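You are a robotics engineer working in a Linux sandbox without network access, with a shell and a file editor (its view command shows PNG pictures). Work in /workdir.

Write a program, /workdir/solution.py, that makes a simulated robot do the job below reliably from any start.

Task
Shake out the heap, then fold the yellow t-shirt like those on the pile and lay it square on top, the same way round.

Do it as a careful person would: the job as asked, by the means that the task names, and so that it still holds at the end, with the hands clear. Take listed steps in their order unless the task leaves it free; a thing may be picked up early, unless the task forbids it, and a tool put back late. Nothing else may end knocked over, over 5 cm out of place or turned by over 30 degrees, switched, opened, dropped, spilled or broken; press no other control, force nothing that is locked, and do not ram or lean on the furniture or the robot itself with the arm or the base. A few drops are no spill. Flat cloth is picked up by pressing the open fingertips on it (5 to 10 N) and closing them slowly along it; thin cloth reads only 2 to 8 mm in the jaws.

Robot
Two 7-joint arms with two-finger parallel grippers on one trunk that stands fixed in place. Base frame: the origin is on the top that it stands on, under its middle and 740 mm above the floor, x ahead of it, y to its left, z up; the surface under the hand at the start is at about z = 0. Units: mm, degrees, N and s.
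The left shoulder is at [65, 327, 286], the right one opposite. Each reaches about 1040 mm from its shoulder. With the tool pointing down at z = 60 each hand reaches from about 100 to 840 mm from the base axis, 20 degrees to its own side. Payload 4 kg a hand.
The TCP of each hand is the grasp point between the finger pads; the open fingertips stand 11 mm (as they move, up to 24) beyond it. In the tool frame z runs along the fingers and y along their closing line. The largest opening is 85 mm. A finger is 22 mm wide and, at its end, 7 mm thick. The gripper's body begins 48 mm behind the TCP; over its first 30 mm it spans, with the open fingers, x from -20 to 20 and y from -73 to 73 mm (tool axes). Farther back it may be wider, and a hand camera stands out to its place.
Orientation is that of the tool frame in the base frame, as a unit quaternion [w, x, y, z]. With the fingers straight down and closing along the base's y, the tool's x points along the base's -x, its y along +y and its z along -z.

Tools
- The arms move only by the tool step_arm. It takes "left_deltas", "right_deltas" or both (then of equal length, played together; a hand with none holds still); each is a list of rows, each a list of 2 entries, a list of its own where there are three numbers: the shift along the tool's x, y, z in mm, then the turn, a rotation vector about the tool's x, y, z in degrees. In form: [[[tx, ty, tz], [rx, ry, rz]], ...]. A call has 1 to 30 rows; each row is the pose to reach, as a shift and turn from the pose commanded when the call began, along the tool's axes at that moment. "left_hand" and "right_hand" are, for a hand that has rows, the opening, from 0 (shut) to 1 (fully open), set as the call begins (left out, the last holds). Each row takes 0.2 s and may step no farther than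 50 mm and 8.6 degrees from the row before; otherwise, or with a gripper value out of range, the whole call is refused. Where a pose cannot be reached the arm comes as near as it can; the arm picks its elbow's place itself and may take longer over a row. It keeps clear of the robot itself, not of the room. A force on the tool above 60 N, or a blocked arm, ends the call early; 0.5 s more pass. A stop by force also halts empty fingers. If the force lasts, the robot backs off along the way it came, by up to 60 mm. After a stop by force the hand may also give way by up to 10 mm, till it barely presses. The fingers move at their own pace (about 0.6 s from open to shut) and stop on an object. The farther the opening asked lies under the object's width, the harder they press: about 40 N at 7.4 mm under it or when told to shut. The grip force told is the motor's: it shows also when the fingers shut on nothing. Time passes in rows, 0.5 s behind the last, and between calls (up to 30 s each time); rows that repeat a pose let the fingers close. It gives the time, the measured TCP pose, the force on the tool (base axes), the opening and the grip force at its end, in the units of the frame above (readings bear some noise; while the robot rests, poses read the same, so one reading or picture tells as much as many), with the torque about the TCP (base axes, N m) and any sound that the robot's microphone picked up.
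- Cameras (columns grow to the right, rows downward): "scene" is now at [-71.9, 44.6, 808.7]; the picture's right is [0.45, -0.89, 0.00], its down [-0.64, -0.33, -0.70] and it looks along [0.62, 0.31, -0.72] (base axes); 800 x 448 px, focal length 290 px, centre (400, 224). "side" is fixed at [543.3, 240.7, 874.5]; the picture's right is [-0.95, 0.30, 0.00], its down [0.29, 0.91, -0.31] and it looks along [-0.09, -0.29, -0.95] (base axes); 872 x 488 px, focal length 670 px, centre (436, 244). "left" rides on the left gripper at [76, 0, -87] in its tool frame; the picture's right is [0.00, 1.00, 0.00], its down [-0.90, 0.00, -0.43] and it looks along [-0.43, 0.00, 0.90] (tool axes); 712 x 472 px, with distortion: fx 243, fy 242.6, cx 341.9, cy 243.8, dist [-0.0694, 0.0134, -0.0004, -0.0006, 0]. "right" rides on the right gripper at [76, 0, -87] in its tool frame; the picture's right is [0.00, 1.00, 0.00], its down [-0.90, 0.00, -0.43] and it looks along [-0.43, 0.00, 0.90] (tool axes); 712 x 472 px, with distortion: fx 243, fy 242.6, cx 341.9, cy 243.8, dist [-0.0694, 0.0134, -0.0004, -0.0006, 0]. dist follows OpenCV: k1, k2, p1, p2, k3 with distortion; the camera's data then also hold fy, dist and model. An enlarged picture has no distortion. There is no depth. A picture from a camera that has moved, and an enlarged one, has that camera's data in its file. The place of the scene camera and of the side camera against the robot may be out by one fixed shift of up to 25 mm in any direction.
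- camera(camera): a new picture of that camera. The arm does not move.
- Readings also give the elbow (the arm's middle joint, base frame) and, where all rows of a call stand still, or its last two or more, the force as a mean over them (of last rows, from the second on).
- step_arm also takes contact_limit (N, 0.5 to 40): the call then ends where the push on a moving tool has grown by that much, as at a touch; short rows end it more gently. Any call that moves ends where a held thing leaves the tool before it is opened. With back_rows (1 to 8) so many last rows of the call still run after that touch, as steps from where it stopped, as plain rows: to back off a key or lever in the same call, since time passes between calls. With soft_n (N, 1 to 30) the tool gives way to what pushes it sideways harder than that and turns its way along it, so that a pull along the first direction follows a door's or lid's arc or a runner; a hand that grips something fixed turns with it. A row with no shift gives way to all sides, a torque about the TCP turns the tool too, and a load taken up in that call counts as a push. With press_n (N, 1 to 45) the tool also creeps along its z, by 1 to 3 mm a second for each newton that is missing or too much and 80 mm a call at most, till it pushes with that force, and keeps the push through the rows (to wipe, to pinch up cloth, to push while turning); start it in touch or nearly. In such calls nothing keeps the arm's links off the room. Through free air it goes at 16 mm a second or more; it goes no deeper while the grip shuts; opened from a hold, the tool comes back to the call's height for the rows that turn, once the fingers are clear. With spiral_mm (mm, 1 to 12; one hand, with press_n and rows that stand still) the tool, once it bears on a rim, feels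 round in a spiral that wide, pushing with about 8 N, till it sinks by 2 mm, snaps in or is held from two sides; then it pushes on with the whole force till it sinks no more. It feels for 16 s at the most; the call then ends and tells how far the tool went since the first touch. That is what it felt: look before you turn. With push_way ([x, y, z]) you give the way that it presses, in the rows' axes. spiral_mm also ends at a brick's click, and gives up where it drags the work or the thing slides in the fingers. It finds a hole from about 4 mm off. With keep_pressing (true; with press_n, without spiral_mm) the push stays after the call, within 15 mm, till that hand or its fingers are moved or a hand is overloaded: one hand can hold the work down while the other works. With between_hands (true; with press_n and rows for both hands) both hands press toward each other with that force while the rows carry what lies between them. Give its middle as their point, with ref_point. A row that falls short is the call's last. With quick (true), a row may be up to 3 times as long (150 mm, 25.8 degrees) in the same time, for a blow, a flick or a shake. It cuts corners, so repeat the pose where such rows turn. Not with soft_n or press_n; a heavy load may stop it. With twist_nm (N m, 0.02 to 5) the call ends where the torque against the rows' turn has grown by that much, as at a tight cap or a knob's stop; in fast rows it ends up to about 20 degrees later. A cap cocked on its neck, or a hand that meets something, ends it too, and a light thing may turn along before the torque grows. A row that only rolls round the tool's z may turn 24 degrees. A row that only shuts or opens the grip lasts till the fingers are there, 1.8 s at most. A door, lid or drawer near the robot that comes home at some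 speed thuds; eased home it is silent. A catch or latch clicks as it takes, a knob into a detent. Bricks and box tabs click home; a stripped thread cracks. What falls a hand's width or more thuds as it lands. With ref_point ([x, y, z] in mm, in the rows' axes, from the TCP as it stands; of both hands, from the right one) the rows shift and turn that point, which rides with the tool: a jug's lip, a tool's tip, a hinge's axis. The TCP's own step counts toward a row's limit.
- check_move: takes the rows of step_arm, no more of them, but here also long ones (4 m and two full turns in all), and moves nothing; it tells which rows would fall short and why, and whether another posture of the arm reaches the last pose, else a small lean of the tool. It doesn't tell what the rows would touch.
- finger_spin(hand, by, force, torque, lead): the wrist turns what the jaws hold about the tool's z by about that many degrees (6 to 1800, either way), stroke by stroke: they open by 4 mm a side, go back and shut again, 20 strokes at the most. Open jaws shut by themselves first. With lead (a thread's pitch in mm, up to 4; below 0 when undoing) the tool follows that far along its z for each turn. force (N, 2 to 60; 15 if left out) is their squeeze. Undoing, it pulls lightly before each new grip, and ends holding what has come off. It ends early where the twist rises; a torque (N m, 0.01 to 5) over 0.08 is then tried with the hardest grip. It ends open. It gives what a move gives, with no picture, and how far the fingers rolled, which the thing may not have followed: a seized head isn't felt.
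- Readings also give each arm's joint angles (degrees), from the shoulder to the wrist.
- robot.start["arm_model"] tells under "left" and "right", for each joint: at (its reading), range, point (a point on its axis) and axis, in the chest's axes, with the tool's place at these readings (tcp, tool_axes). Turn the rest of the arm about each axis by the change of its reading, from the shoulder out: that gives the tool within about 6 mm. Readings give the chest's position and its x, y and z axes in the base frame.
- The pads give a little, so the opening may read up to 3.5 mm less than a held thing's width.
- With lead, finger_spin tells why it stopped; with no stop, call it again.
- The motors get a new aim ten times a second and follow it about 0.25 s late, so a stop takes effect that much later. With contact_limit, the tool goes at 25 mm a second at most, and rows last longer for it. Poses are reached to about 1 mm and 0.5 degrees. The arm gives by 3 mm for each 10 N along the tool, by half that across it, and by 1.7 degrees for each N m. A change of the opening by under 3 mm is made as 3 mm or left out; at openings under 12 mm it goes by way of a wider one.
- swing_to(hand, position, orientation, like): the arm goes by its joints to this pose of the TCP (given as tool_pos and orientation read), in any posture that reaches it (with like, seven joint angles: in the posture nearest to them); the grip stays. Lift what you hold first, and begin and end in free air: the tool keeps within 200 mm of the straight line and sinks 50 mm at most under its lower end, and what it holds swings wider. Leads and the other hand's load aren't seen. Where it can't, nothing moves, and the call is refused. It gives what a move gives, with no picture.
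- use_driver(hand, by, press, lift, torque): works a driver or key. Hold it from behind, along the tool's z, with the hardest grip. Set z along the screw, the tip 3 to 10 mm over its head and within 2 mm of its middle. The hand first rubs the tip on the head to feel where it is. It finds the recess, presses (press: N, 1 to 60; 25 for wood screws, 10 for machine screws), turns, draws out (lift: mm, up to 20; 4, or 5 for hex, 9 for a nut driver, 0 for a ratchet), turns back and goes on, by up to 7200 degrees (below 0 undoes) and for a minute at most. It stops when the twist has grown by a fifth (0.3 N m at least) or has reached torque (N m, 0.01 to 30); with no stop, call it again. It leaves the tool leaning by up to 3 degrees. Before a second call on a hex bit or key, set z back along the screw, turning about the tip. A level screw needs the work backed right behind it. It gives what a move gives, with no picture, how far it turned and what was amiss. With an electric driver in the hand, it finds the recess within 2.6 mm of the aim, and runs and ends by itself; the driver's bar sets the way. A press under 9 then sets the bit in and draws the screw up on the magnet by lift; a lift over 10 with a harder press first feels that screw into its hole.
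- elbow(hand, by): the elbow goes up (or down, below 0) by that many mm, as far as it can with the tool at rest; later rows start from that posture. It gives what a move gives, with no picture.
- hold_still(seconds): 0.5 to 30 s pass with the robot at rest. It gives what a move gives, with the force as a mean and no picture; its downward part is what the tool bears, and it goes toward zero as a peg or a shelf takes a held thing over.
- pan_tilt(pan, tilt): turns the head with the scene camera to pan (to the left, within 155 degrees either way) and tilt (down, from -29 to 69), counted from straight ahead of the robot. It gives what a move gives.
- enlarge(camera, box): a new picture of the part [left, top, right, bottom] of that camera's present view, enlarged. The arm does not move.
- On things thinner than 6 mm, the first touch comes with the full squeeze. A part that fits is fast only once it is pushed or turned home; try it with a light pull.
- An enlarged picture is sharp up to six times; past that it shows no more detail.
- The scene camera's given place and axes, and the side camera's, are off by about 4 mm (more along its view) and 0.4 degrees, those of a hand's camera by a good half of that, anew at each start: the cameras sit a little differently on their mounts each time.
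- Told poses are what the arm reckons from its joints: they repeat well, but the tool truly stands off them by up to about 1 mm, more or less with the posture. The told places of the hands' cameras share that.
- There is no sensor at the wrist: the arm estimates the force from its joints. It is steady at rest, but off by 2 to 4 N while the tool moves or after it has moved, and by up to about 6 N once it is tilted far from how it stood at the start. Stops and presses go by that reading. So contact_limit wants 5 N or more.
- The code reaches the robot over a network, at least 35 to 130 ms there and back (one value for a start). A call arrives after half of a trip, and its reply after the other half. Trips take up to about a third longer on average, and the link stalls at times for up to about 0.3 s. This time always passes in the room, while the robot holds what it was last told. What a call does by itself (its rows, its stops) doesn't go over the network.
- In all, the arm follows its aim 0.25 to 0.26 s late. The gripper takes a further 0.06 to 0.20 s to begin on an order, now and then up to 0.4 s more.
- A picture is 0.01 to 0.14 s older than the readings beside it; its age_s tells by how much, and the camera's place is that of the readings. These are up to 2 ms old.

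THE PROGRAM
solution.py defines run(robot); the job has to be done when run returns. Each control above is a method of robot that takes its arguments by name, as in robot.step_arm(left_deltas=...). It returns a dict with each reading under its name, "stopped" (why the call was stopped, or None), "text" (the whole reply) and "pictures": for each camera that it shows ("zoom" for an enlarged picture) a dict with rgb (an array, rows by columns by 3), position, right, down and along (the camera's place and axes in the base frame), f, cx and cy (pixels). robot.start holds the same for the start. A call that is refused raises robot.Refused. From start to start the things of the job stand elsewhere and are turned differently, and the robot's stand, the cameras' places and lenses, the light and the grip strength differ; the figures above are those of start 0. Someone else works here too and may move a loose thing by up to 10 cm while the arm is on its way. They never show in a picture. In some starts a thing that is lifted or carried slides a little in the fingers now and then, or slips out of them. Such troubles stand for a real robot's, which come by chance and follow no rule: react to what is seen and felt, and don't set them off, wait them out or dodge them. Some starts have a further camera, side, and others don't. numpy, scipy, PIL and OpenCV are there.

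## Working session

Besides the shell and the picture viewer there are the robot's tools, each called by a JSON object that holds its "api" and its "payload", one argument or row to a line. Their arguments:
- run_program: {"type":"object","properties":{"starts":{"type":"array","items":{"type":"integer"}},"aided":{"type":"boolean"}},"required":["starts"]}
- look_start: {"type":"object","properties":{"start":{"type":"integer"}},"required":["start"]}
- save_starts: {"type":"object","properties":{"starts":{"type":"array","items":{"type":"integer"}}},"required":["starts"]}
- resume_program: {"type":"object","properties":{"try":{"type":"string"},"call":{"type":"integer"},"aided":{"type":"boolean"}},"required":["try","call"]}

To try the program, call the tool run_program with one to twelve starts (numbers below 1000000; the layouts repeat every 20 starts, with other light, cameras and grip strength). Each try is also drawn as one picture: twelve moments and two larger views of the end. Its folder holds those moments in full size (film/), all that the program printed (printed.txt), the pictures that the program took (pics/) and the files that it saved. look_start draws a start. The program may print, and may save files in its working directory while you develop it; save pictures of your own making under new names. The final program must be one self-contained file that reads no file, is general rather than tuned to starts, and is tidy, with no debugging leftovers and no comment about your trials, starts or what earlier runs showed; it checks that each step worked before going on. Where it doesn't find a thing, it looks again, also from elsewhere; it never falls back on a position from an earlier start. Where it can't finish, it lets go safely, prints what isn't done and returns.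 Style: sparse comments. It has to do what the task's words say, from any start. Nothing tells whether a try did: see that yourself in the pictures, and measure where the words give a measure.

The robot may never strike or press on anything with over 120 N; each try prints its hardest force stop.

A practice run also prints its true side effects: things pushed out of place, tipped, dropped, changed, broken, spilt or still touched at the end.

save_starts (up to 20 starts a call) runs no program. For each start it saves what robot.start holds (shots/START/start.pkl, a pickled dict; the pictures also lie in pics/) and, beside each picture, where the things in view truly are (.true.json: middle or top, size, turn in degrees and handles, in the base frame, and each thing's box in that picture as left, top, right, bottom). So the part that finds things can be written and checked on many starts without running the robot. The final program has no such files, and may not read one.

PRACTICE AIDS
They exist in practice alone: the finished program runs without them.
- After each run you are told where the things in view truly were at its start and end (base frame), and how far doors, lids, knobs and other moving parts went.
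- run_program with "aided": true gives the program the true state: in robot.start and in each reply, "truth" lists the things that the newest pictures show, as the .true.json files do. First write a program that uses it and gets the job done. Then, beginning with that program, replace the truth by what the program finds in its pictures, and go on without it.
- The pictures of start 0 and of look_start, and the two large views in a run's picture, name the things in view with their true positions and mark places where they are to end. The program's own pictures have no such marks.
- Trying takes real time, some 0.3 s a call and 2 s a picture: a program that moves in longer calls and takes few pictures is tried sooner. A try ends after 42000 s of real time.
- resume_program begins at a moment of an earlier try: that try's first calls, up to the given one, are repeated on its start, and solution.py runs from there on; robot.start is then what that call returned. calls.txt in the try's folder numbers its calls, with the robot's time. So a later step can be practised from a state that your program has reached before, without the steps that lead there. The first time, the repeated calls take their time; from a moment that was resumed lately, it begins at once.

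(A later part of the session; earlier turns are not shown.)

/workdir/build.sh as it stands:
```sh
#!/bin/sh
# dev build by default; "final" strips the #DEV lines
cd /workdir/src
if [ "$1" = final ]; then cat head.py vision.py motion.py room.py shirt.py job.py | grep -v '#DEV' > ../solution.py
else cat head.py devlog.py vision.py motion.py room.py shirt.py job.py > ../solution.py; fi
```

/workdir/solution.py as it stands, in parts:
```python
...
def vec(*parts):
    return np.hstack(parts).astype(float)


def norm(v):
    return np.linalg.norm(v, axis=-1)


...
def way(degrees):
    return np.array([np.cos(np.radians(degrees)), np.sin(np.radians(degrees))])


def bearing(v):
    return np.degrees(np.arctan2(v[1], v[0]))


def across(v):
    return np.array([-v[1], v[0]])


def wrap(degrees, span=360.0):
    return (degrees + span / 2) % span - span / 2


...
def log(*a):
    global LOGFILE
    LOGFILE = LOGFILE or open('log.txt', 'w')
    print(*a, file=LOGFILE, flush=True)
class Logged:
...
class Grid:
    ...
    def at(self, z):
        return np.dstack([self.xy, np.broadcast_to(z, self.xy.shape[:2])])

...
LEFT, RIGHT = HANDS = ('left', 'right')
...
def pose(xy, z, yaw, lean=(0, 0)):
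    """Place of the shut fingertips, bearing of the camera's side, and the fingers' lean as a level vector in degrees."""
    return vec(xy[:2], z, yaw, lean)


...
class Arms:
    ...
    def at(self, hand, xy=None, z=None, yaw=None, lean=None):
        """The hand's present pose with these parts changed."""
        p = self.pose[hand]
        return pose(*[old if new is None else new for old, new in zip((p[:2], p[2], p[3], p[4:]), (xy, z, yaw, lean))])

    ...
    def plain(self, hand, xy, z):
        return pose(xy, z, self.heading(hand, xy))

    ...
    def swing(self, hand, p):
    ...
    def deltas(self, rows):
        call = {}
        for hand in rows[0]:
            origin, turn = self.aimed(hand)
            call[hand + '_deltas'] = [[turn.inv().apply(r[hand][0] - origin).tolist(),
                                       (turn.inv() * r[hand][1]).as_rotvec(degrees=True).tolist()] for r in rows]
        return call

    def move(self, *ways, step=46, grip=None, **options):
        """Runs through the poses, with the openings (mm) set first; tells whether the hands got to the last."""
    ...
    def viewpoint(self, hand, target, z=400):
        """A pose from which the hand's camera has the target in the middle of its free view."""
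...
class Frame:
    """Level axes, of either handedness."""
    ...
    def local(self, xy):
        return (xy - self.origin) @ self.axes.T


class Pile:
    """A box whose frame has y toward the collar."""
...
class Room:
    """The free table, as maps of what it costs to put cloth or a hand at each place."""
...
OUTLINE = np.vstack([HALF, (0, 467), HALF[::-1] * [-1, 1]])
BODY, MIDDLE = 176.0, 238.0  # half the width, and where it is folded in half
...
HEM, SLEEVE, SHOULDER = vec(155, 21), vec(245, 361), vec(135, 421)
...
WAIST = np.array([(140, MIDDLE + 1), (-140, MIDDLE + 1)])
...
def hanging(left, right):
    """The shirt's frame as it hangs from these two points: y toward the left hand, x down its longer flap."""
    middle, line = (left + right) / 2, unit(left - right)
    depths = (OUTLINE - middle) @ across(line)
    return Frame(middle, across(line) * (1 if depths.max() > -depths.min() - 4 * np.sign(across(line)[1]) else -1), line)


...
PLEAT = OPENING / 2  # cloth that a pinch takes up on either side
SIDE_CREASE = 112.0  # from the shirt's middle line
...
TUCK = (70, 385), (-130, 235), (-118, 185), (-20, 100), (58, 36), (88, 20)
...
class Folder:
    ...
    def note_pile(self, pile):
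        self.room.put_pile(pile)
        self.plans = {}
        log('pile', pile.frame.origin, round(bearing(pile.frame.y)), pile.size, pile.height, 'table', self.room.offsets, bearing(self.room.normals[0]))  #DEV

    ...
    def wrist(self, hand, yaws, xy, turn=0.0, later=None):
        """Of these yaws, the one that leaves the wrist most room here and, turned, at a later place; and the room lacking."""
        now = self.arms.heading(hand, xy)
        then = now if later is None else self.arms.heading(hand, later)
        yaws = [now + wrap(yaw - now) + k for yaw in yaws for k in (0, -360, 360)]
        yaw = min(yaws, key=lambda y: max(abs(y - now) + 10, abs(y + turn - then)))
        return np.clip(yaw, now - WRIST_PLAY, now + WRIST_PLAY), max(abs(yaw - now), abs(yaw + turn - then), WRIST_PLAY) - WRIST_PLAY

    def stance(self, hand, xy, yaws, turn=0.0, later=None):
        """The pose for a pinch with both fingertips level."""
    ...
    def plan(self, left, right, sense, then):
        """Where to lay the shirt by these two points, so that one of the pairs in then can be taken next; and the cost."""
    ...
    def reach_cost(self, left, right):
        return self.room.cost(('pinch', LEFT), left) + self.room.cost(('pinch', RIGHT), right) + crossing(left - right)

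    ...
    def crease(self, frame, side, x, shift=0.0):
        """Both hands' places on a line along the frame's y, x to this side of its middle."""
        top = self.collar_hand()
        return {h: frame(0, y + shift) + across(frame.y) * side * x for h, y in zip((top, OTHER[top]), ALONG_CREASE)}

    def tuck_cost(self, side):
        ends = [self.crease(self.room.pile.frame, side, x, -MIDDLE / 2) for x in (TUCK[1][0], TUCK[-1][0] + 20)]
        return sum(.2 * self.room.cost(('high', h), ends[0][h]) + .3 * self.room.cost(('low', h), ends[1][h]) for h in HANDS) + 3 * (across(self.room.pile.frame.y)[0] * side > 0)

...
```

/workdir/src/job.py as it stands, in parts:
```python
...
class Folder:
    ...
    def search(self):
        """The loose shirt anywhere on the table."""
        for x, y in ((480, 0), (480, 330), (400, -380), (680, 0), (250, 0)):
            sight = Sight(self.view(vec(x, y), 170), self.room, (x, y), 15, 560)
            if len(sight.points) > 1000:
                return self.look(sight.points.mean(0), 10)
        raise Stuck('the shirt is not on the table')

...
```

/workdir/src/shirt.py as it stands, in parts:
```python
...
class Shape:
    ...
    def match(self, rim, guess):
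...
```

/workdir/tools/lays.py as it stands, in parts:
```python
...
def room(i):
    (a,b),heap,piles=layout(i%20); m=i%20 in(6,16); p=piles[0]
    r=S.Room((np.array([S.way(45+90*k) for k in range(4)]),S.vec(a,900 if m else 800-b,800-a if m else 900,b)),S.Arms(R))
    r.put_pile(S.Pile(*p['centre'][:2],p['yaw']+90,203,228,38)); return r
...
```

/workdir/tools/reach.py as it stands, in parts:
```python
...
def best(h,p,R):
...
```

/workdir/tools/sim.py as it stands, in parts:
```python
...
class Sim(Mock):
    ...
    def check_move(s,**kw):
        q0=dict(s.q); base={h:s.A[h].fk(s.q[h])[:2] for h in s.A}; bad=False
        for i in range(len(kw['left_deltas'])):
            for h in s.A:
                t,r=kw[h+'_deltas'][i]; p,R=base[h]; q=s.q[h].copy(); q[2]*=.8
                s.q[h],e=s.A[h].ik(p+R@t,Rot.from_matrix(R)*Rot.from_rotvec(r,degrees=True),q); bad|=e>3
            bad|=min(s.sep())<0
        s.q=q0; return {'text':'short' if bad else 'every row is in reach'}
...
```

```bash
cd /workdir && for i in 0 18 8 6; do echo == $i; grep -v '^  #\|sight\|mock' /tmp/m$i/log.txt | cut -c1-200 | head -48; done
```

```text
== 0
pile [329. 371.] 149 [201. 229.] 36.0 table [662. 266. 548. 536.] 45.0
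plan ends 0.8 [ 270. -110.] 25 1.0
span 504
   ink 381
shirt fit 0.96 [219. 379.] [-159.   19.] up True [-245.  361.] [135. 421.] [-135.  421.] [-195.  390.] [ 72. 442.] [-72. 442.] [245. 361.]e
   waist [False, False] [0.32, 0.0, 0.0, 0.0, 1.0, 1.0, 0.0, 0.99]
   pairs 3.3[135. 421.][-135.  421.]1 5.2[135. 421.][-245.  361.]1 6.0[135. 421.][-195.  390.]1 7.3[245. 361.][-245.  361.]1 8.6[ 72. 442.][-245.  361.]1
span 270
   ink 4706
shirt fit 0.97 [ 99. 436.] [-141.  421.] up True [155.  21.] [-155.   21.] [245. 361.] [195. 390.] [110.  21.] [-110.   21.] [155.  75.] [-155.   75.]
   waist [True, True] [0.02, 0.0, 0.0, 0.53, 1.0, 0.0, 0.0, 1.0]
   halve 0.1 4.5 6.8
span 280
pile now [329. 371.] 149.0 [201. 229.] 36.0
   ink 2619
   halved [347. -87.] 64 astray [ 4.  9. 27.] ends 0 239 mark [ 3. 63.] [0.95, 0.02]
   stack 4.3/1/64 6.6/-1/64 6.6/-1/-116 8.1/1/-116
LOST the hands cannot take the shirt to the pile
plan ends 0.8 [ 270. -110.] 25 1.0
span 478
   ink 0
shirt fit 0.95 [243. 367.] [-243.  352.] up False [155.  21.] [110.  21.] [-110.   21.] [155.  75.] [245. 361.]e [-245.  361.]e
   waist [True, True] [0.17, 0.0, 0.0, 1.0, 0.28, 0.0, 0.0, 1.0]
   pairs 6.1[155.  21.][-110.   21.]1 8.9[245. 361.][-245.  361.]1 13.1[155.  75.][-110.   21.]1 18.5[-110.   21.][-245.  361.]1 22.9[155.  21.][-110.   21.]0
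span 265
   ink 4737
shirt fit 0.96 [153.  19.] [-135.   19.] up True [245. 361.] [135. 421.] [195. 390.] [ 72. 442.] [-72. 442.] [155.  75.] [-155.   75.] [155.  21.]e [-155.   21.]e
   waist [True, True] [0.0, 0.0, 0.0, 1.0, 0.87, 0.0, 0.0, 1.0]
   halve 0.0 4.5 6.8
span 280
pile now [329. 371.] 149.0 [201. 229.] 36.0
   ink 2863
   halved [337. -84.] 65 astray [ 2.  7. 19.] ends -1 240 mark [ 4. 57.] [0.99, 0.0]
   stack 3.6/1/65 6.6/-1/65 6.6/-1/-115 7.9/1/-115
LOST the hands cannot take the shirt to the pile
plan ends 0.8 [ 270. -110.] 25 1.0
span 504
   ink 0
shirt fit 0.95 [219. 379.] [-159.   19.] up False [-245.  361.] [135. 421.] [-135.  421.] [-195.  390.] [ 72. 442.] [-72. 442.] [245. 361.]e
   waist [False, False] [0.32, 0.0, 0.0, 0.0, 1.0, 1.0, 0.0, 0.98]
   pairs 3.0[135. 421.][-135.  421.]1 4.5[135. 421.][-245.  361.]1 5.3[135. 421.][-195.  390.]1 7.1[245. 361.][-245.  361.]1 8.5[245. 361.][-135.  421.]1
span 270
   ink 4663
shirt fit 0.96 [123. 430.] [-117.  430.] up True [155.  21.] [-155.   21.] [245. 361.] [-245.  361.] [110.  21.] [-110.   21.] [155.  75.] [-155.   75.]
   waist [True, True] [0.02, 0.0, 0.0, 1.0, 0.74, 0.0, 0.0, 1.0]
   halve 0.0 3.6 6.6
span 280
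pile now [329. 371.] 149.0 [201. 229.] 36.0
== 18
pile [347. 447.] 139 [201. 229.] 36.0 table [710. 422. 548. 382.] 45.0
plan ends 7.3 [210. 130.] -10 1.0
span 502
   ink 0
shirt fit 0.69 [240. 346.] [-87.  19.] up False [135. 421.] [195. 390.] [ 72. 442.] [-72. 442.] [-155.   75.]
plan ends 7.3 [210. 130.] -10 1.0
span 476
   ink 737
shirt fit 0.96 [240. 346.] [-243.  352.] up True [155.  21.] [110.  21.] [155.  75.] [-245.  361.]e
   waist [False, True] [0.21, 0.0, 0.0, 1.0, 0.28, 0.0, 0.0, 0.76]
   pairs
plan ends 7.3 [210. 130.] -10 1.0
span 502
   ink 0
shirt fit 0.74 [81. 19.] [-213.  382.] up False [245. 361.] [135. 421.] [195. 390.] [-72. 442.] [-245.  361.]e
plan ends 7.3 [210. 130.] -10 1.0
span 503
   ink 2442
shirt fit 0.7 [240. 346.] [-87.  19.] up True [135. 421.] [ 72. 442.] [-72. 442.]
plan ends 7.3 [210. 130.] -10 1.0
span 504
   ink 2494
shirt fit 0.75 [153.  19.] [-216.  304.] up True [135. 421.] [195. 390.] [-195.  390.] [ 72. 442.]
plan ends 7.3 [210. 130.] -10 1.0
span 503
   ink 0
shirt fit 0.7 [243. 367.] [-87.  19.] up False [135. 421.] [ 72. 442.] [-72. 442.] [-155.   75.]
plan ends 7.3 [210. 130.] -10 1.0
span 476
   ink 0
shirt fit 0.96 [240. 346.] [-243.  352.] up False [155.  21.] [110.  21.] [155.  75.] [-245.  361.]e
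   waist [False, True] [0.21, 0.0, 0.0, 1.0, 0.34, 0.0, 0.0, 0.77]
   pairs
plan ends 7.3 [210. 130.] -10 1.0
span 503
   ink 0
== 8
pile [214. 202.] 137 [201. 229.] 36.0 table [470. 266. 692. 536.] 45.0
plan ends 4.0 [ 270. -140.] 25 1.0
span 503
   ink 2444
shirt fit 0.76 [129.  19.] [-231.  328.] up True [135. 421.] [195. 390.] [ 72. 442.]
plan ends 4.0 [ 270. -140.] 25 1.0
span 504
   ink 0
shirt fit 0.74 [240. 346.] [-111.   19.] up False [135. 421.] [-135.  421.] [-195.  390.] [ 72. 442.] [-72. 442.] [-155.   21.]e
plan ends 4.0 [ 270. -140.] 25 1.0
span 504
   ink 0
shirt fit 0.74 [240. 346.] [-111.   19.] up False [135. 421.] [-135.  421.] [ 72. 442.] [-72. 442.] [-155.   21.]e
plan ends 4.0 [ 270. -140.] 25 1.0
span 478
   ink 756
shirt fit 0.96 [243. 367.] [-243.  352.] up True [155.  21.] [110.  21.] [-110.   21.] [155.  75.] [245. 361.]e
   waist [True, True] [0.17, 0.0, 0.0, 1.0, 0.15, 0.0, 0.0, 0.94]
   halve 0.1 6.9 11.1
span 280
pile now [214. 202.] 137.0 [201. 229.] 36.0
   ink 2969
   halved [ 498. -177.] 140 astray [ 2.  7. 20.] ends -1 240 mark [ 2. 59.] [0.93, 0.0]
   stack 6.6/1/-220 6.6/1/-40 10.9/-1/-40 18.3/-1/119
LOST the hands cannot take the shirt to the pile
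plan ends 4.0 [ 270. -140.] 25 1.0
span 477
   ink 4765
shirt fit 0.97 [240. 346.] [-243.  352.] up True [155.  21.] [110.  21.] [-110.   21.] [155.  75.] [245. 361.]e
   waist [False, True] [0.21, 0.0, 0.0, 1.0, 0.21, 0.0, 0.0, 0.95]
   pairs 24.1[155.  21.][-110.   21.]1 31.2[155.  75.][-110.   21.]1 31.5[155.  21.][-110.   21.]0 35.0[155.  75.][-110.   21.]0 40.6[155.  21.][245. 361.]1
span 265
   ink 4736
shirt fit 0.97 [153.  19.] [-159.   19.] up True [-245.  361.] [135. 421.] [-195.  390.] [ 72. 442.] [-155.   75.] [-155.   21.]e
   waist [True, True] [0.0, 0.0, 0.0, 0.58, 1.0, 0.0, 0.0, 0.39]
   halve 0.0 6.9 11.1
span 280
pile now [214. 202.] 136.9 [201. 229.] 36.0
   ink 3325
   halved [ 491. -186.] 140 astray [ 2.  7. 13.] ends -1 240 mark [ 4. 54.] [0.96, 0.0]
   stack 6.6/1/-220 6.6/1/-40 11.0/-1/-40 19.5/-1/117
LOST the hands cannot take the shirt to the pile
plan ends 4.0 [ 270. -140.] 25 1.0
span 503
   ink 2681
== 6
pile [ 583. -187.] 55 [201. 229.] 36.0 table [526. 548. 274. 766.] 45.0
plan ends 3.1 [240. 120.] -20 1.0
span 503
   ink 0
shirt fit 0.96 [153.  19.] [-237.  370.] up False [245. 361.] [135. 421.] [-135.  421.] [195. 390.] [ 72. 442.] [-72. 442.] [155.  21.]e [-245.  361.]e
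   waist [False, False] [0.27, 0.0, 0.0, 1.0, 0.0, 0.0, 1.0, 0.98]
   pairs 10.0[135. 421.][-135.  421.]1 10.3[195. 390.][-135.  421.]1 10.4[245. 361.][-135.  421.]1 12.4[245. 361.][-245.  361.]1 13.2[195. 390.][-245.  361.]1
span 270
   ink 4783
shirt fit 0.96 [123. 430.] [-117.  430.] up True [245. 361.] [-245.  361.] [-110.   21.] [155.  75.]
   waist [True, True] [0.02, 0.0, 0.0, 1.0, 0.28, 0.0, 0.0, 0.95]
   halve 0.0 3.1 6.0
span 280
pile now [ 569. -177.] 54.6 [234. 229.] 36.0
   ink 1869
   halved [ 500. -120.] 114 astray [ 9. 44. 61.] ends 10 240 mark [-1. 56.] [0.38, 0.34]
   ink 1869
shirt fit 0.8 [159. 277.] [-159.  187.] up False
   waist [False, False] [0.5, 0.11, 0.11, 0.0, 0.96, 1.0, 0.0, 1.0]
   pairs
plan ends 3.1 [240. 120.] -20 1.0
span 502
   ink 0
shirt fit 0.96 [219. 379.] [-159.   19.] up False [-245.  361.] [135. 421.] [-135.  421.] [-195.  390.] [ 72. 442.] [-72. 442.] [245. 361.]e [-155.   21.]e
   waist [False, False] [0.32, 0.0, 0.0, 0.0, 1.0, 1.0, 0.0, 0.99]
   pairs 10.1[135. 421.][-135.  421.]1 11.7[135. 421.][-245.  361.]1 11.8[245. 361.][-245.  361.]1 11.9[135. 421.][-195.  390.]1 12.5[245. 361.][-135.  421.]1
span 270
   ink 4721
shirt fit 0.96 [123. 430.] [-117.  430.] up True [245. 361.] [-245.  361.] [-110.   21.] [155.  75.]
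   waist [True, True] [0.02, 0.0, 0.0, 1.0, 0.4, 0.0, 0.0, 0.95]
   halve 0.0 3.1 6.0
span 280
pile now [ 572. -179.] 54.6 [228. 229.] 36.0
   ink 1709
   halved [ 455. -137.] 112 astray [ 7. 42. 62.] ends 6 239 mark [43. 48.] [0.42, 0.44]
   ink 1709
shirt fit 0.8 [159. 277.] [-159.  187.] up False
   waist [False, False] [0.5, 0.11, 0.12, 0.0, 1.0, 1.0, 0.0, 1.0]
   pairs
plan ends 3.1 [240. 120.] -20 1.0
span 503
   ink 531
shirt fit 0.95 [153.  19.] [-213.  382.] up True [245. 361.] [135. 421.] [195. 390.] [ 72. 442.] [-72. 442.] [155.  21.]e [-245.  361.]e
   waist [False, False] [0.31, 0.0, 0.0, 1.0, 0.0, 0.0, 1.0, 0.99]
   pairs 14.0[245. 361.][-245.  361.]1 17.2[195. 390.][-245.  361.]1 17.3[195. 390.][-72. 442.]1 19.1[245. 361.][-72. 442.]1 24.4[135. 421.][-245.  361.]1
span 477
   ink 3583
shirt fit 0.97 [240. 346.] [-243.  352.] up True [155.  21.] [-155.   21.] [110.  21.] [-110.   21.] [155.  75.]
```

```bash
cd /workdir && cat > src/xk.py <<'E'

TAB={0:(659,535),1:(762,477),2:(812,382),3:(717,390),4:(470,529),5:(462,527),6:(527,767),7:(710,424),8:(470,537),9:(770,377),10:(775,479),11:(720,429),12:(662,532),13:(712,437),14:(462,532),15:(663,530),16:(477,662),17:(462,537),18:(708,382),19:(815,332)}
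PIL=[(329,371,149),(354,420,140),(350,575,125),(267,421,117),(188,134,108),(219,154,129),(583,-187,55),(282,391,127),(214,202,137),(315,524,130),(364,379,111),(283,461,114),(331,280,115),(296,412,105),(215,146,141),(308,315,127),(447,-184,48),(234,157,143),(347,447,139),(286,562,123)]
class Stop(Exception): pass
def run(robot):
    global SNAP
    SNAP = False
    raw = robot; robot = Logged(robot); f = Folder(robot); arms = f.arms
    for hand in HANDS: arms.swing(hand, arms.plain(hand, arms.shoulder[hand][:2] + (270, 0), 420))
    def check(name, *ways):
        rows, _ = arms.rows(ways, 140, 24)
        try: t = raw.check_move(**arms.deltas(rows[:30]))['text']
        except raw.Refused as e: t = 'REFUSED short ' + str(e)
        log('CHECK', name, len(rows), 'ok' if 'short' not in t else t.replace('\n', ' | '))
        if 'short' in t: log('      rows', *[f"{k+1}:L{r[LEFT][0]}R{r[RIGHT][0]}" for k, r in enumerate(rows)])
    here = [t for t in robot.start['truth'] if 'yaw' in t] if robot.start.get('truth') else []
    for i in range(20):
        (a, b), m = TAB[i], i in (6, 16)
        f.room = Room((np.array([way(45 + 90 * k) for k in range(4)]), vec(a, 900 if m else 800 - b, 800 - a if m else 900, b)), arms)
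        f.note_pile(Pile(*PIL[i], 203, 228, 41)); pile = f.room.pile; M = vec(-1, 1)
        for sense in (1, -1):
            l, r = WAIST; fs = sense * hanging(l, r).sense; best = []
            for side in (1, -1):
                sp = f.crease(Frame(vec(0, MIDDLE), vec(1, 0), vec(0, 1)), side * fs, SIDE_CREASE); c, lay = f.plan(l, r, sense, [(sp[LEFT], sp[RIGHT])]); best.append((c + f.tuck_cost(side), lay))
            lay = min(best, key=lambda b: b[0])[1]
            if i in (0, 4, 6, 16, 19) or sense == 1 and i == 7: arms.move({h: arms.viewpoint(h, lay(100, 0) + (0, 130 * s)) for h, s in zip(HANDS, (1, -1))}, step=100, grip={h: 38 for h in HANDS})
            frame = Frame(lay(-PLEAT, 0), -across(lay.x), lay.x); turn = wrap(bearing(pile.frame.y) - bearing(frame.y))
            for side, facing in itertools.product((1, -1), (0, 180)):
                starts = f.crease(frame, side, SIDE_CREASE)
                path = [(f.crease(pile.frame, side, x, -120), pile.height + z) for x, z in TUCK]
                yaws, ends = [bearing(frame.y) + facing], path[-1][0]
                lack = [f.wrist(h, yaws, starts[h], turn, ends[h])[1] for h in HANDS]
                cost = f.reach_cost(starts[LEFT], starts[RIGHT]) + f.tuck_cost(side) + sum((x / 8) ** 2 for x in lack)
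                spots = {h: f.stance(h, starts[h], yaws, turn, ends[h]) for h in HANDS}
                tuck = [{h: pose(at[h], z, spots[h][3] + turn) for h in HANDS} for at, z in path]
                over, down, up = ({h: pose(p, z, p[3], p[4:]) for h, p in spots.items()} for z in (240, 5, 400))
                if cost < 60: check(f'{i} stack sense {sense} c {bearing(frame.y):.0f} side {side} facing {facing} cost {cost:.0f} lack {vec(lack)}', over, down, up, *tuck)
            for name, l, r in (('s', SLEEVE, SLEEVE * M), ('h', HEM, HEM * M), ('o', SHOULDER, SHOULDER * M), ('w', *WAIST)):
                c, ly = (0, lay) if name == 'w' else f.plan(l, r, sense, [(WAIST[0], WAIST[1]), (WAIST[1], WAIST[0])])
                depth, half = hanging(l, r).local(OUTLINE)[:, 0].max(), norm(l - r) / 2
                yw = {h: f.wrist(h, bearing(ly.y) + vec(0, 180), ly(depth, s * half), 0, ly(0, s * half))[0] for h, s in zip(HANDS, (1, -1))}
                check(f'{i} lay {name} sense {sense} cost {c:.0f}', *[{h: pose(ly(x, s * half), z, yw[h]) for h, s in zip(HANDS, (1, -1))} for x, z in ((depth * .6, depth + 95), (depth + 50, depth + 10), (25, 22), (-42, 12))])
E
./build.sh; cat src/xk.py >> solution.py; python3 - <<'E'
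import sys,os; sys.path[:0]=['/workdir','/workdir/tools']
import solution as S; from sim import Sim
os.makedirs('/tmp/mk',exist_ok=True); os.chdir('/tmp/mk'); m=Sim(0); S.run(m)
E
grep -c CHECK /tmp/mk/log.txt; grep CHECK /tmp/mk/log.txt | grep -v ' ok' | head -70
```

```text
315
CHECK 0 stack sense 1 c 65 side 1 facing 0 cost 4 lack [0. 0.] 19 short
CHECK 0 stack sense 1 c 65 side 1 facing 180 cost 7 lack [ 0. 16.] 21 short
CHECK 0 stack sense 1 c 65 side -1 facing 0 cost 7 lack [0. 0.] 20 short
CHECK 0 stack sense 1 c 65 side -1 facing 180 cost 7 lack [0. 0.] 23 short
CHECK 0 stack sense -1 c 135 side 1 facing 0 cost 20 lack [33.  0.] 21 short
CHECK 1 stack sense 1 c 60 side 1 facing 0 cost 3 lack [0. 0.] 19 short
CHECK 1 stack sense 1 c 60 side 1 facing 180 cost 15 lack [ 0. 28.] 20 short
CHECK 3 stack sense 1 c 65 side 1 facing 0 cost 10 lack [0. 0.] 18 short
CHECK 3 stack sense -1 c 140 side -1 facing 0 cost 18 lack [0. 0.] 22 short
CHECK 3 stack sense -1 c 140 side -1 facing 180 cost 18 lack [0. 0.] 18 short
CHECK 4 stack sense 1 c 45 side 1 facing 0 cost 46 lack [32.  0.] 20 short
CHECK 4 stack sense 1 c 45 side 1 facing 180 cost 44 lack [ 0. 30.] 20 short
CHECK 4 stack sense -1 c 140 side 1 facing 0 cost 33 lack [12.  0.] 25 short
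CHECK 4 stack sense -1 c 140 side 1 facing 180 cost 30 lack [0. 0.] 17 short
CHECK 5 stack sense 1 c 30 side 1 facing 0 cost 41 lack [46.  0.] 23 short
CHECK 5 stack sense 1 c 30 side 1 facing 180 cost 47 lack [ 0. 51.] 21 short
CHECK 5 stack sense 1 c 30 side -1 facing 0 cost 12 lack [0. 0.] 23 short
CHECK 5 stack sense 1 c 30 side -1 facing 180 cost 14 lack [ 0. 10.] 23 short
CHECK 5 stack sense -1 c 130 side 1 facing 0 cost 8 lack [6. 0.] 25 short
CHECK 5 stack sense -1 c 130 side 1 facing 180 cost 7 lack [0. 0.] 17 short
CHECK 7 stack sense -1 c 140 side -1 facing 180 cost 22 lack [0. 0.] 18 short
CHECK 8 stack sense 1 c 60 side 1 facing 0 cost 50 lack [53.  0.] 22 short
CHECK 8 stack sense 1 c 60 side 1 facing 180 cost 9 lack [ 0. 11.] 23 short
CHECK 8 stack sense 1 c 60 side -1 facing 0 cost 11 lack [0. 0.] 22 short
CHECK 8 stack sense 1 c 60 side -1 facing 180 cost 11 lack [0. 0.] 22 short
CHECK 8 stack sense -1 c 140 side 1 facing 0 cost 7 lack [0. 0.] 26 short
CHECK 8 stack sense -1 c 140 side 1 facing 180 cost 7 lack [0. 0.] 19 short
CHECK 8 stack sense -1 c 140 side -1 facing 0 cost 19 lack [22.  0.] 22 short
CHECK 8 stack sense -1 c 140 side -1 facing 180 cost 11 lack [0. 0.] 18 short
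CHECK 9 stack sense -1 c 150 side -1 facing 180 cost 27 lack [0. 0.] 18 short
CHECK 11 stack sense -1 c 140 side -1 facing 0 cost 11 lack [0. 0.] 21 short
CHECK 11 stack sense -1 c 140 side -1 facing 180 cost 11 lack [0. 0.] 18 short
CHECK 12 stack sense 1 c 30 side 1 facing 0 cost 3 lack [0. 0.] 18 short
CHECK 12 stack sense 1 c 30 side 1 facing 180 cost 51 lack [ 0. 55.] 21 short
CHECK 12 stack sense 1 c 30 side -1 facing 0 cost 6 lack [0. 0.] 18 short
CHECK 12 stack sense 1 c 30 side -1 facing 180 cost 11 lack [ 0. 18.] 23 short
CHECK 13 stack sense -1 c 140 side -1 facing 180 cost 11 lack [0. 0.] 18 short
CHECK 14 stack sense 1 c 30 side 1 facing 180 cost 47 lack [ 0. 48.] 22 short
CHECK 14 stack sense 1 c 30 side -1 facing 0 cost 17 lack [8. 0.] 23 short
CHECK 14 stack sense 1 c 30 side -1 facing 180 cost 17 lack [0. 8.] 24 short
CHECK 14 stack sense -1 c 130 side -1 facing 0 cost 18 lack [12.  0.] 23 short
CHECK 14 stack sense -1 c 130 side -1 facing 180 cost 16 lack [0. 0.] 18 short
CHECK 15 stack sense 1 c 30 side 1 facing 0 cost 10 lack [0. 0.] 19 short
CHECK 15 stack sense 1 c 30 side 1 facing 180 cost 59 lack [ 0. 56.] 22 short
CHECK 15 stack sense 1 c 30 side -1 facing 0 cost 11 lack [0. 0.] 19 short
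CHECK 15 stack sense 1 c 30 side -1 facing 180 cost 17 lack [ 0. 19.] 24 short
CHECK 16 stack sense -1 c 135 side 1 facing 0 cost 35 lack [46.  0.] 21 short
CHECK 16 stack sense -1 c 135 side 1 facing 180 cost 2 lack [0. 1.] 17 short
CHECK 17 stack sense 1 c 30 side 1 facing 0 cost 55 lack [57.  0.] 22 short
CHECK 17 stack sense 1 c 30 side 1 facing 180 cost 40 lack [ 0. 48.] 21 short
CHECK 17 stack sense 1 c 30 side -1 facing 0 cost 10 lack [4. 0.] 23 short
CHECK 17 stack sense 1 c 30 side -1 facing 180 cost 11 lack [0. 9.] 22 short
CHECK 17 stack sense -1 c 130 side -1 facing 0 cost 12 lack [12.  0.] 24 short
CHECK 17 stack sense -1 c 130 side -1 facing 180 cost 10 lack [0. 0.] 17 short
CHECK 18 stack sense -1 c 140 side -1 facing 180 cost 12 lack [0. 0.] 19 short
```

View /tmp/m18/film.png

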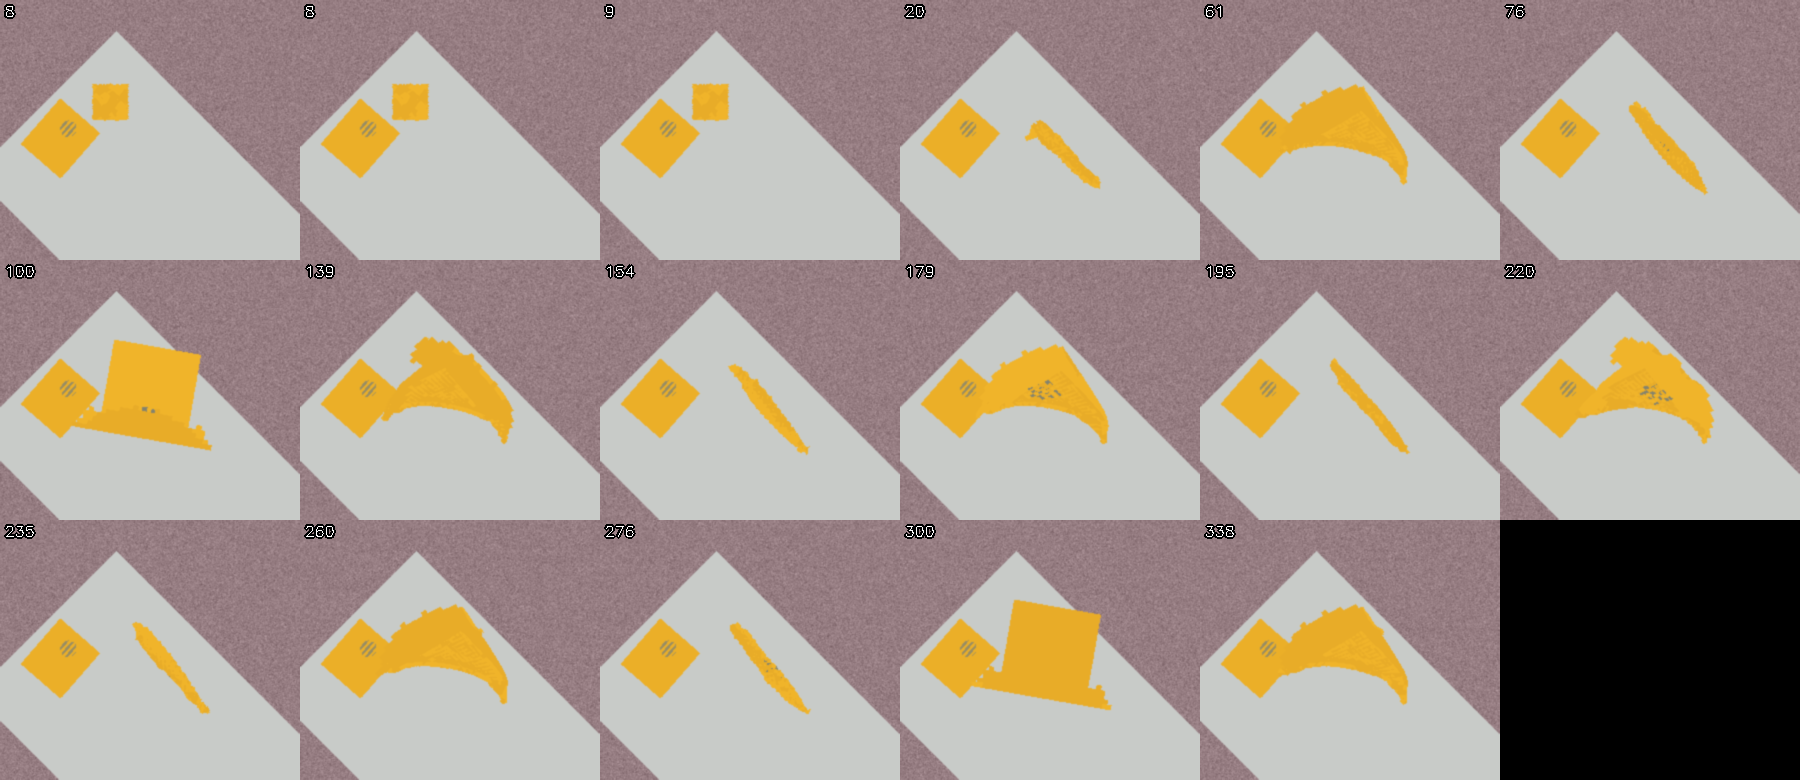

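{"api": "run_program", "payload": {
  "starts": [0],
  "aided": true
}}

```text
start 0: the program ran to its end; ended at 81 s after 328 calls; force stops 0; side effects: none; picture: runs/010_start0/film.png
truly, at the start (base frame, mm): yellow t-shirt middle [623.0, 85.0, 35.0], its own corners (two of the hem, then the upper outer ends) [[676.0, 146.0, 2.0], [643.0, 75.0, 1.0], [535.0, 133.0, 1.0], [717.0, 88.0, 3.0]], the middle of its top edge [525.0, 44.0, 2.0], 18% lying open; folded yellow t-shirt middle [329.0, 371.0, 31.0], turned 59.0 degrees; folded yellow t-shirt middle [322.0, 368.0, 10.0], turned 57.0 degrees
truly, at the end (base frame, mm): yellow t-shirt middle [623.0, 85.0, 35.0], its own corners (two of the hem, then the upper outer ends) [[676.0, 146.0, 2.0], [643.0, 75.0, 1.0], [535.0, 133.0, 1.0], [717.0, 88.0, 3.0]], the middle of its top edge [525.0, 44.0, 2.0], 18% lying open; folded yellow t-shirt middle [329.0, 371.0, 31.0], turned 59.0 degrees; folded yellow t-shirt middle [322.0, 368.0, 10.0], turned 57.0 degrees
```

```bash
cd /workdir; grep -c CHECK runs/010_start0/log.txt; grep CHECK runs/010_start0/log.txt | grep -v ' ok$' | wc -l; grep CHECK runs/010_start0/log.txt | grep -v ' ok$' | head -3 | cut -c1-700;  grep CHECK runs/010_start0/log.txt | grep -v ' ok$' | cut -c7-190 | head -90
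```

```text
315
35
CHECK 3 stack sense -1 c 140 side -1 facing 0 cost 18 lack [0. 0.] 22 left hand would fall short: row 9, 10 (row 9: the arm would meet the other arm; short by 11.0 mm and 0.0 degrees; another posture of the arm reaches the last pose) | right hand would fall short: row 10 (row 10: the arm would meet the other arm; short by 31.0 mm and 1.0 degrees; another posture of the arm reaches the last pose)
CHECK 3 stack sense -1 c 140 side -1 facing 180 cost 18 lack [0. 0.] 18 left hand would fall short: row 5 (row 5: the arm would meet the other arm; short by 21.0 mm and 0.0 degrees; another posture of the arm reaches the last pose) | right hand would fall short: row 5 (row 5: the arm would meet the other arm; short by 109.0 mm and 5.0 degrees; another posture of the arm reaches the last pose)
CHECK 4 stack sense 1 c 45 side 1 facing 0 cost 46 lack [32.  0.] 20 left hand would fall short: row 20 (row 20: the arm would meet the other arm; short by 31.0 mm and 10.0 degrees; another posture of the arm reaches the last pose) | right hand would fall short: row 20 (row 20: the arm would meet the other arm; short by 10.0 mm and 0.0 degrees; another posture of the arm reaches the last pose)
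3 stack sense -1 c 140 side -1 facing 0 cost 18 lack [0. 0.] 22 left hand would fall short: row 9, 10 (row 9: the arm would meet the other arm; short by 11.0 mm and 0.0 degrees; anothe
3 stack sense -1 c 140 side -1 facing 180 cost 18 lack [0. 0.] 18 left hand would fall short: row 5 (row 5: the arm would meet the other arm; short by 21.0 mm and 0.0 degrees; another 
4 stack sense 1 c 45 side 1 facing 0 cost 46 lack [32.  0.] 20 left hand would fall short: row 20 (row 20: the arm would meet the other arm; short by 31.0 mm and 10.0 degrees; another 
4 stack sense 1 c 45 side 1 facing 180 cost 44 lack [ 0. 30.] 20 left hand would fall short: row 19, 20 (row 19: the arm would meet the other arm; short by 14.0 mm and 2.0 degrees; ano
4 stack sense -1 c 140 side 1 facing 0 cost 33 lack [12.  0.] 25 left hand would fall short: row 17, 18, 19, 24, 25 (row 17: joint 1, 7 at its end (1 is at the shoulder); short by 4.0 
4 stack sense -1 c 140 side 1 facing 180 cost 30 lack [0. 0.] 17 left hand would fall short: row 16, 17 (row 16: the arm would meet the other arm; short by 14.0 mm and 2.0 degrees; ano
5 stack sense -1 c 130 side 1 facing 0 cost 8 lack [6. 0.] 25 left hand would fall short: row 17, 18, 24, 25 (row 17: joint 1, 7 at its end (1 is at the shoulder); short by 4.0 mm and 
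7 stack sense 1 c 70 side -1 facing 0 cost 19 lack [0. 0.] 19 left hand would fall short: row 16 (row 16: the arm would meet the robot's body; short by 52.0 mm and 0.0 degrees; another
7 stack sense 1 c 70 side -1 facing 180 cost 19 lack [0. 0.] 22 left hand would fall short: row 18, 19, 20 (row 18: the arm would meet the robot's body; short by 5.0 mm and 0.0 degrees
7 stack sense -1 c 140 side -1 facing 0 cost 22 lack [0. 0.] 21 left hand would fall short: row 8, 9, 10, 18 (row 8: the arm would meet the other arm; short by 13.0 mm and 0.0 degrees;
7 stack sense -1 c 140 side -1 facing 180 cost 22 lack [0. 0.] 18 left hand would fall short: row 14, 15 (row 14: the arm would meet the robot's body; short by 31.0 mm and 0.0 degrees;
8 stack sense 1 c 60 side 1 facing 0 cost 50 lack [53.  0.] 22 left hand would fall short: row 20, 21, 22 (row 20: the arm would meet the other arm; short by 51.0 mm and 18.0 degrees; 
8 stack sense 1 c 60 side 1 facing 180 cost 9 lack [ 0. 11.] 23 left hand would fall short: row 22, 23 (row 22: the arm would meet the other arm; short by 106.0 mm and 12.0 degrees; an
8 stack sense 1 c 60 side -1 facing 0 cost 11 lack [0. 0.] 22 left hand would fall short: row 20, 21, 22 (row 20: the arm would meet the other arm; short by 41.0 mm and 13.0 degrees; a
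8 stack sense -1 c 140 side 1 facing 0 cost 7 lack [0. 0.] 26 left hand would fall short: row 14, 18, 19, 23, 24, 25, 26 (row 14: joint 6, 7 at its end (1 is at the shoulder); short by
8 stack sense -1 c 140 side 1 facing 180 cost 7 lack [0. 0.] 19 left hand would fall short: row 18, 19 (row 18: the arm would meet the other arm; short by 89.0 mm and 10.0 degrees; ano
8 stack sense -1 c 140 side -1 facing 0 cost 19 lack [22.  0.] 22 left hand would fall short: row 21 (row 21: the arm would meet the other arm; short by 94.0 mm and 11.0 degrees; anoth
8 stack sense -1 c 140 side -1 facing 180 cost 11 lack [0. 0.] 18 left hand would fall short: row 16, 17 (row 16: the arm would meet the other arm; short by 8.0 mm and 1.0 degrees; ano
9 stack sense -1 c 150 side -1 facing 180 cost 27 lack [0. 0.] 18 left hand would fall short: row 7, 12, 17, 18 (row 7: the arm would meet the other arm; short by 102.0 mm and 0.0 degr
11 stack sense -1 c 140 side -1 facing 0 cost 11 lack [0. 0.] 21 left hand would fall short: row 8, 9, 10 (row 8: the arm would meet the other arm; short by 4.0 mm and 0.0 degrees; ano
11 stack sense -1 c 140 side -1 facing 180 cost 11 lack [0. 0.] 18 left hand would fall short: row 6 (row 6: the arm would meet the other arm; short by 70.0 mm and 0.0 degrees; another
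13 stack sense -1 c 140 side -1 facing 0 cost 11 lack [0. 0.] 21 left hand would fall short: row 8, 9, 10 (row 8: the arm would meet the other arm; short by 13.0 mm and 0.0 degrees; an
14 stack sense 1 c 30 side 1 facing 180 cost 47 lack [ 0. 48.] 22 right hand would fall short: row 14 (row 14: the arm would meet the other arm; short by 11.0 mm and 14.0 degrees; anot
14 stack sense 1 c 30 side -1 facing 0 cost 17 lack [8. 0.] 23 left hand would fall short: row 22, 23 (row 22: the arm would meet the other arm; short by 10.0 mm and 3.0 degrees; anoth
14 stack sense 1 c 30 side -1 facing 180 cost 17 lack [0. 8.] 24 left hand would fall short: row 23 (row 23: the arm would meet the other arm; short by 13.0 mm and 1.0 degrees; another
14 stack sense -1 c 130 side 1 facing 0 cost 11 lack [6. 0.] 25 left hand would fall short: row 19 (row 19: joint 1, 7 at its end (1 is at the shoulder); short by 2.0 mm and 4.0 degree
14 stack sense -1 c 130 side -1 facing 0 cost 18 lack [12.  0.] 23 left hand would fall short: row 22 (row 22: the arm would meet the other arm; short by 10.0 mm and 3.0 degrees; anoth
14 stack sense -1 c 130 side -1 facing 180 cost 16 lack [0. 0.] 18 left hand would fall short: row 17 (row 17: the arm would meet the other arm; short by 11.0 mm and 1.0 degrees; anoth
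17 stack sense 1 c 30 side 1 facing 0 cost 55 lack [57.  0.] 22 left hand would fall short: row 12 (row 12: the arm would meet the other arm; short by 30.0 mm and 12.0 degrees; another
17 stack sense 1 c 30 side -1 facing 0 cost 10 lack [4. 0.] 23 left hand would fall short: row 23 (row 23: joint 4 at its end (1 is at the shoulder); short by 26.0 mm and 262.0 degrees
17 stack sense 1 c 30 side -1 facing 180 cost 11 lack [0. 9.] 22 right hand would fall short: row 14 (row 14: the arm would meet the other arm; short by 77.0 mm and 23.0 degrees; anoth
17 stack sense -1 c 130 side -1 facing 0 cost 12 lack [12.  0.] 24 left hand would fall short: row 24 (row 24: joint 4 at its end (1 is at the shoulder); short by 27.0 mm and 270.0 deg
18 stack sense 1 c 65 side -1 facing 0 cost 8 lack [0. 0.] 20 left hand would fall short: row 14, 15, 20 (row 14: joint 6, 7 at its end (1 is at the shoulder); short by 12.0 mm and 35.
18 stack sense -1 c 140 side -1 facing 0 cost 12 lack [0. 0.] 22 left hand would fall short: row 10, 14, 15, 16, 17, 22 (row 10: the arm would meet the other arm; short by 11.0 mm and 
18 stack sense -1 c 140 side -1 facing 180 cost 12 lack [0. 0.] 19 left hand would fall short: row 7 (row 7: the arm would meet the other arm; short by 50.0 mm and 0.0 degrees; another
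```

```bash
cd /workdir && python3 - <<'E'
import re,collections
T=collections.defaultdict(list)
for l in open('runs/010_start0/log.txt'):
    m=re.match(r'CHECK (\d+) stack sense (-?1) c (-?\d+) side (-?1) facing (\d+) cost (\d+) lack \[(.*?)\] (\d+) (.*)',l)
    if m:
        i,se,c,si,fa,co,la,n,t=m.groups()
        T[int(i),se,c].append(f"{'+-'[si=='-1']}{'CA'[fa=='180']}{co}:"+('ok' if t=='ok' else 'X'+str(int(n)-int(re.search(r'row (\d+)',t).group(1)))))
    elif l.startswith('CHECK') and not l.strip().endswith('ok'): print(l[:200])
for k,v in T.items(): print(k,*v)
E
grep -A1 'CHECK \(4\|8\) stack sense -1 c 140 side 1 facing 180' runs/010_start0/log.txt | cut -c1-900
```

```text
(0, '1', '65') +C4:ok +A7:ok -C7:ok -A7:ok
(0, '-1', '135') +C20:ok +A4:ok -C7:ok -A7:ok
(1, '1', '60') +C3:ok +A15:ok -C7:ok -A7:ok
(1, '-1', '135') +C8:ok +A3:ok -C8:ok -A8:ok
(2, '1', '65') +C7:ok +A17:ok -C14:ok -A14:ok
(2, '-1', '140') +C7:ok +A7:ok -C50:ok -A50:ok
(3, '1', '65') +C10:ok +A19:ok -C13:ok -A13:ok
(3, '-1', '140') +C14:ok +A10:ok -C18:X13 -A18:X13
(4, '1', '45') +C46:X0 +A44:X1 -C37:ok -A37:ok
(4, '-1', '140') +C33:X8 +A30:X1 -C46:ok -A37:ok
(5, '1', '30') +C41:ok +A47:ok -C12:ok -A14:ok
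(5, '-1', '130') +C8:X8 +A7:ok -C14:ok -A12:ok
(6, '1', '65') +C1:ok +A10:ok -C5:ok -A5:ok
(6, '-1', '115') +C3:ok +A1:ok -C41:ok -A41:ok
(7, '1', '70') +C16:ok +A20:ok -C19:X3 -A19:X4
(7, '-1', '140') +C21:ok +A16:ok -C22:X13 -A22:X4
(8, '1', '60') +C50:X2 +A9:X1 -C11:X2 -A11:ok
(8, '-1', '140') +C7:X12 +A7:X1 -C19:X1 -A11:X2
(9, '1', '65') +C6:ok +A16:ok -C10:ok -A10:ok
(9, '-1', '150') +C11:ok +A5:ok -C27:ok -A27:X11
(10, '1', '65') +C1:ok +A8:ok -C4:ok -A4:ok
(10, '-1', '130') +C2:ok +A1:ok -C5:ok -A5:ok
(11, '1', '65') +C5:ok +A14:ok -C7:ok -A7:ok
(11, '-1', '140') +C9:ok +A5:ok -C11:X13 -A11:X12
(12, '1', '30') +C3:ok +A51:ok -C6:ok -A11:ok
(12, '-1', '130') +C18:ok +A3:ok -C6:ok -A6:ok
(13, '1', '65') +C4:ok +A13:ok -C7:ok -A7:ok
(13, '-1', '140') +C10:ok +A4:ok -C11:X13 -A11:ok
(14, '1', '30') +A47:X8 -C17:X1 -A17:X1
(14, '-1', '130') +C11:X6 +A11:ok -C18:X1 -A16:X1
(15, '1', '30') +C10:ok +A59:ok -C11:ok -A17:ok
(15, '-1', '130') +C18:ok +A10:ok -C11:ok -A11:ok
(16, '1', '50') +C10:ok +A38:ok -C3:ok -A9:ok
(16, '-1', '135') +C35:ok +A2:ok
(17, '1', '30') +C55:X10 +A40:ok -C10:X0 -A11:X8
(17, '-1', '130') +C5:ok +A4:ok -C12:X0 -A10:ok
(18, '1', '65') +C4:ok +A14:ok -C8:X6 -A8:ok
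(18, '-1', '140') +C8:ok +A4:ok -C12:X12 -A12:X12
(19, '1', '65') +C8:ok +A20:ok -C13:ok -A13:ok
(19, '-1', '140') +C7:ok +A7:ok
CHECK 4 stack sense -1 c 140 side 1 facing 180 cost 30 lack [0. 0.] 17 left hand would fall short: row 16, 17 (row 16: the arm would meet the other arm; short by 14.0 mm and 2.0 degrees; another posture of the arm reaches the last pose)
      rows 1:L[319. -11. 371.]R[ 352. -263.  371.] 2:L[293. -84. 318.]R[ 374. -264.  318.] 3:L[ 267. -156.  264.]R[ 397. -265.  264.] 4:L[ 267. -156.  146.]R[ 397. -265.  146.] 5:L[ 267. -156.   29.]R[ 397. -265.   29.] 6:L[ 267. -156.  161.]R[ 397. -265.  161.] 7:L[ 267. -156.  292.]R[ 397. -265.  292.] 8:L[ 267. -155.  424.]R[ 397. -265.  424.] 9:L[211. -44. 433.]R[ 316. -171.  433.] 10:L[156.  67. 441.]R[234. -77. 441.] 11:L[100. 179. 450.]R[152.  17. 450.] 12:L[195. 210. 375.]R[247.  48. 375.] 13:L[290. 241. 300.]R[343.  79. 300.] 14:L[279. 237. 250.]R[331.  75. 250.] 15:L[187. 205. 165.]R[238.  45. 165.] 16:L[114. 176. 100.]R[164.  21. 101.] 17:L[ 84. 166.  84.]R[135.  12.  85.]
--
CHECK 8 stack sense -1 c 140 side 1 facing 180 cost 7 lack [0. 0.] 19 left hand would fall short: row 18, 19 (row 18: the arm would meet the other arm; short by 89.0 mm and 10.0 degrees; another posture of the arm reaches the last pose)
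      rows 1:L[296. 134. 383.]R[ 338. -140.  383.] 2:L[290.  41. 344.]R[ 361. -178.  344.] 3:L[283. -52. 304.]R[ 384. -217.  304.] 4:L[ 277. -146.  264.]R[ 407. -255.  264.] 5:L[ 277. -146.  146.]R[ 407. -255.  146.] 6:L[ 277. -146.   29.]R[ 407. -255.   29.] 7:L[ 277. -146.  161.]R[ 407. -255.  161.] 8:L[ 277. -146.  292.]R[ 407. -255.  292.] 9:L[ 277. -146.  424.]R[ 407. -255.  424.] 10:L[223. -31. 433.]R[ 351. -142.  433.] 11:L[169.  84. 441.]R[295. -30. 441.] 12:L[115. 199. 450.]R[239.  83. 450.] 13:L[183. 272. 375.]R[308. 156. 375.] 14:L[251. 345. 300.]R[376. 229. 300.] 15:L[243. 336. 250.]R[368. 220. 250.] 16:L[208. 297. 204.]R[331. 181. 204.] 17:L[181. 262. 164.]R[301. 148. 165.] 18:L[127. 200.  99.]R[248.  91. 101.] 19:L[105. 178.  84.]R[227.  69.  85.]
```

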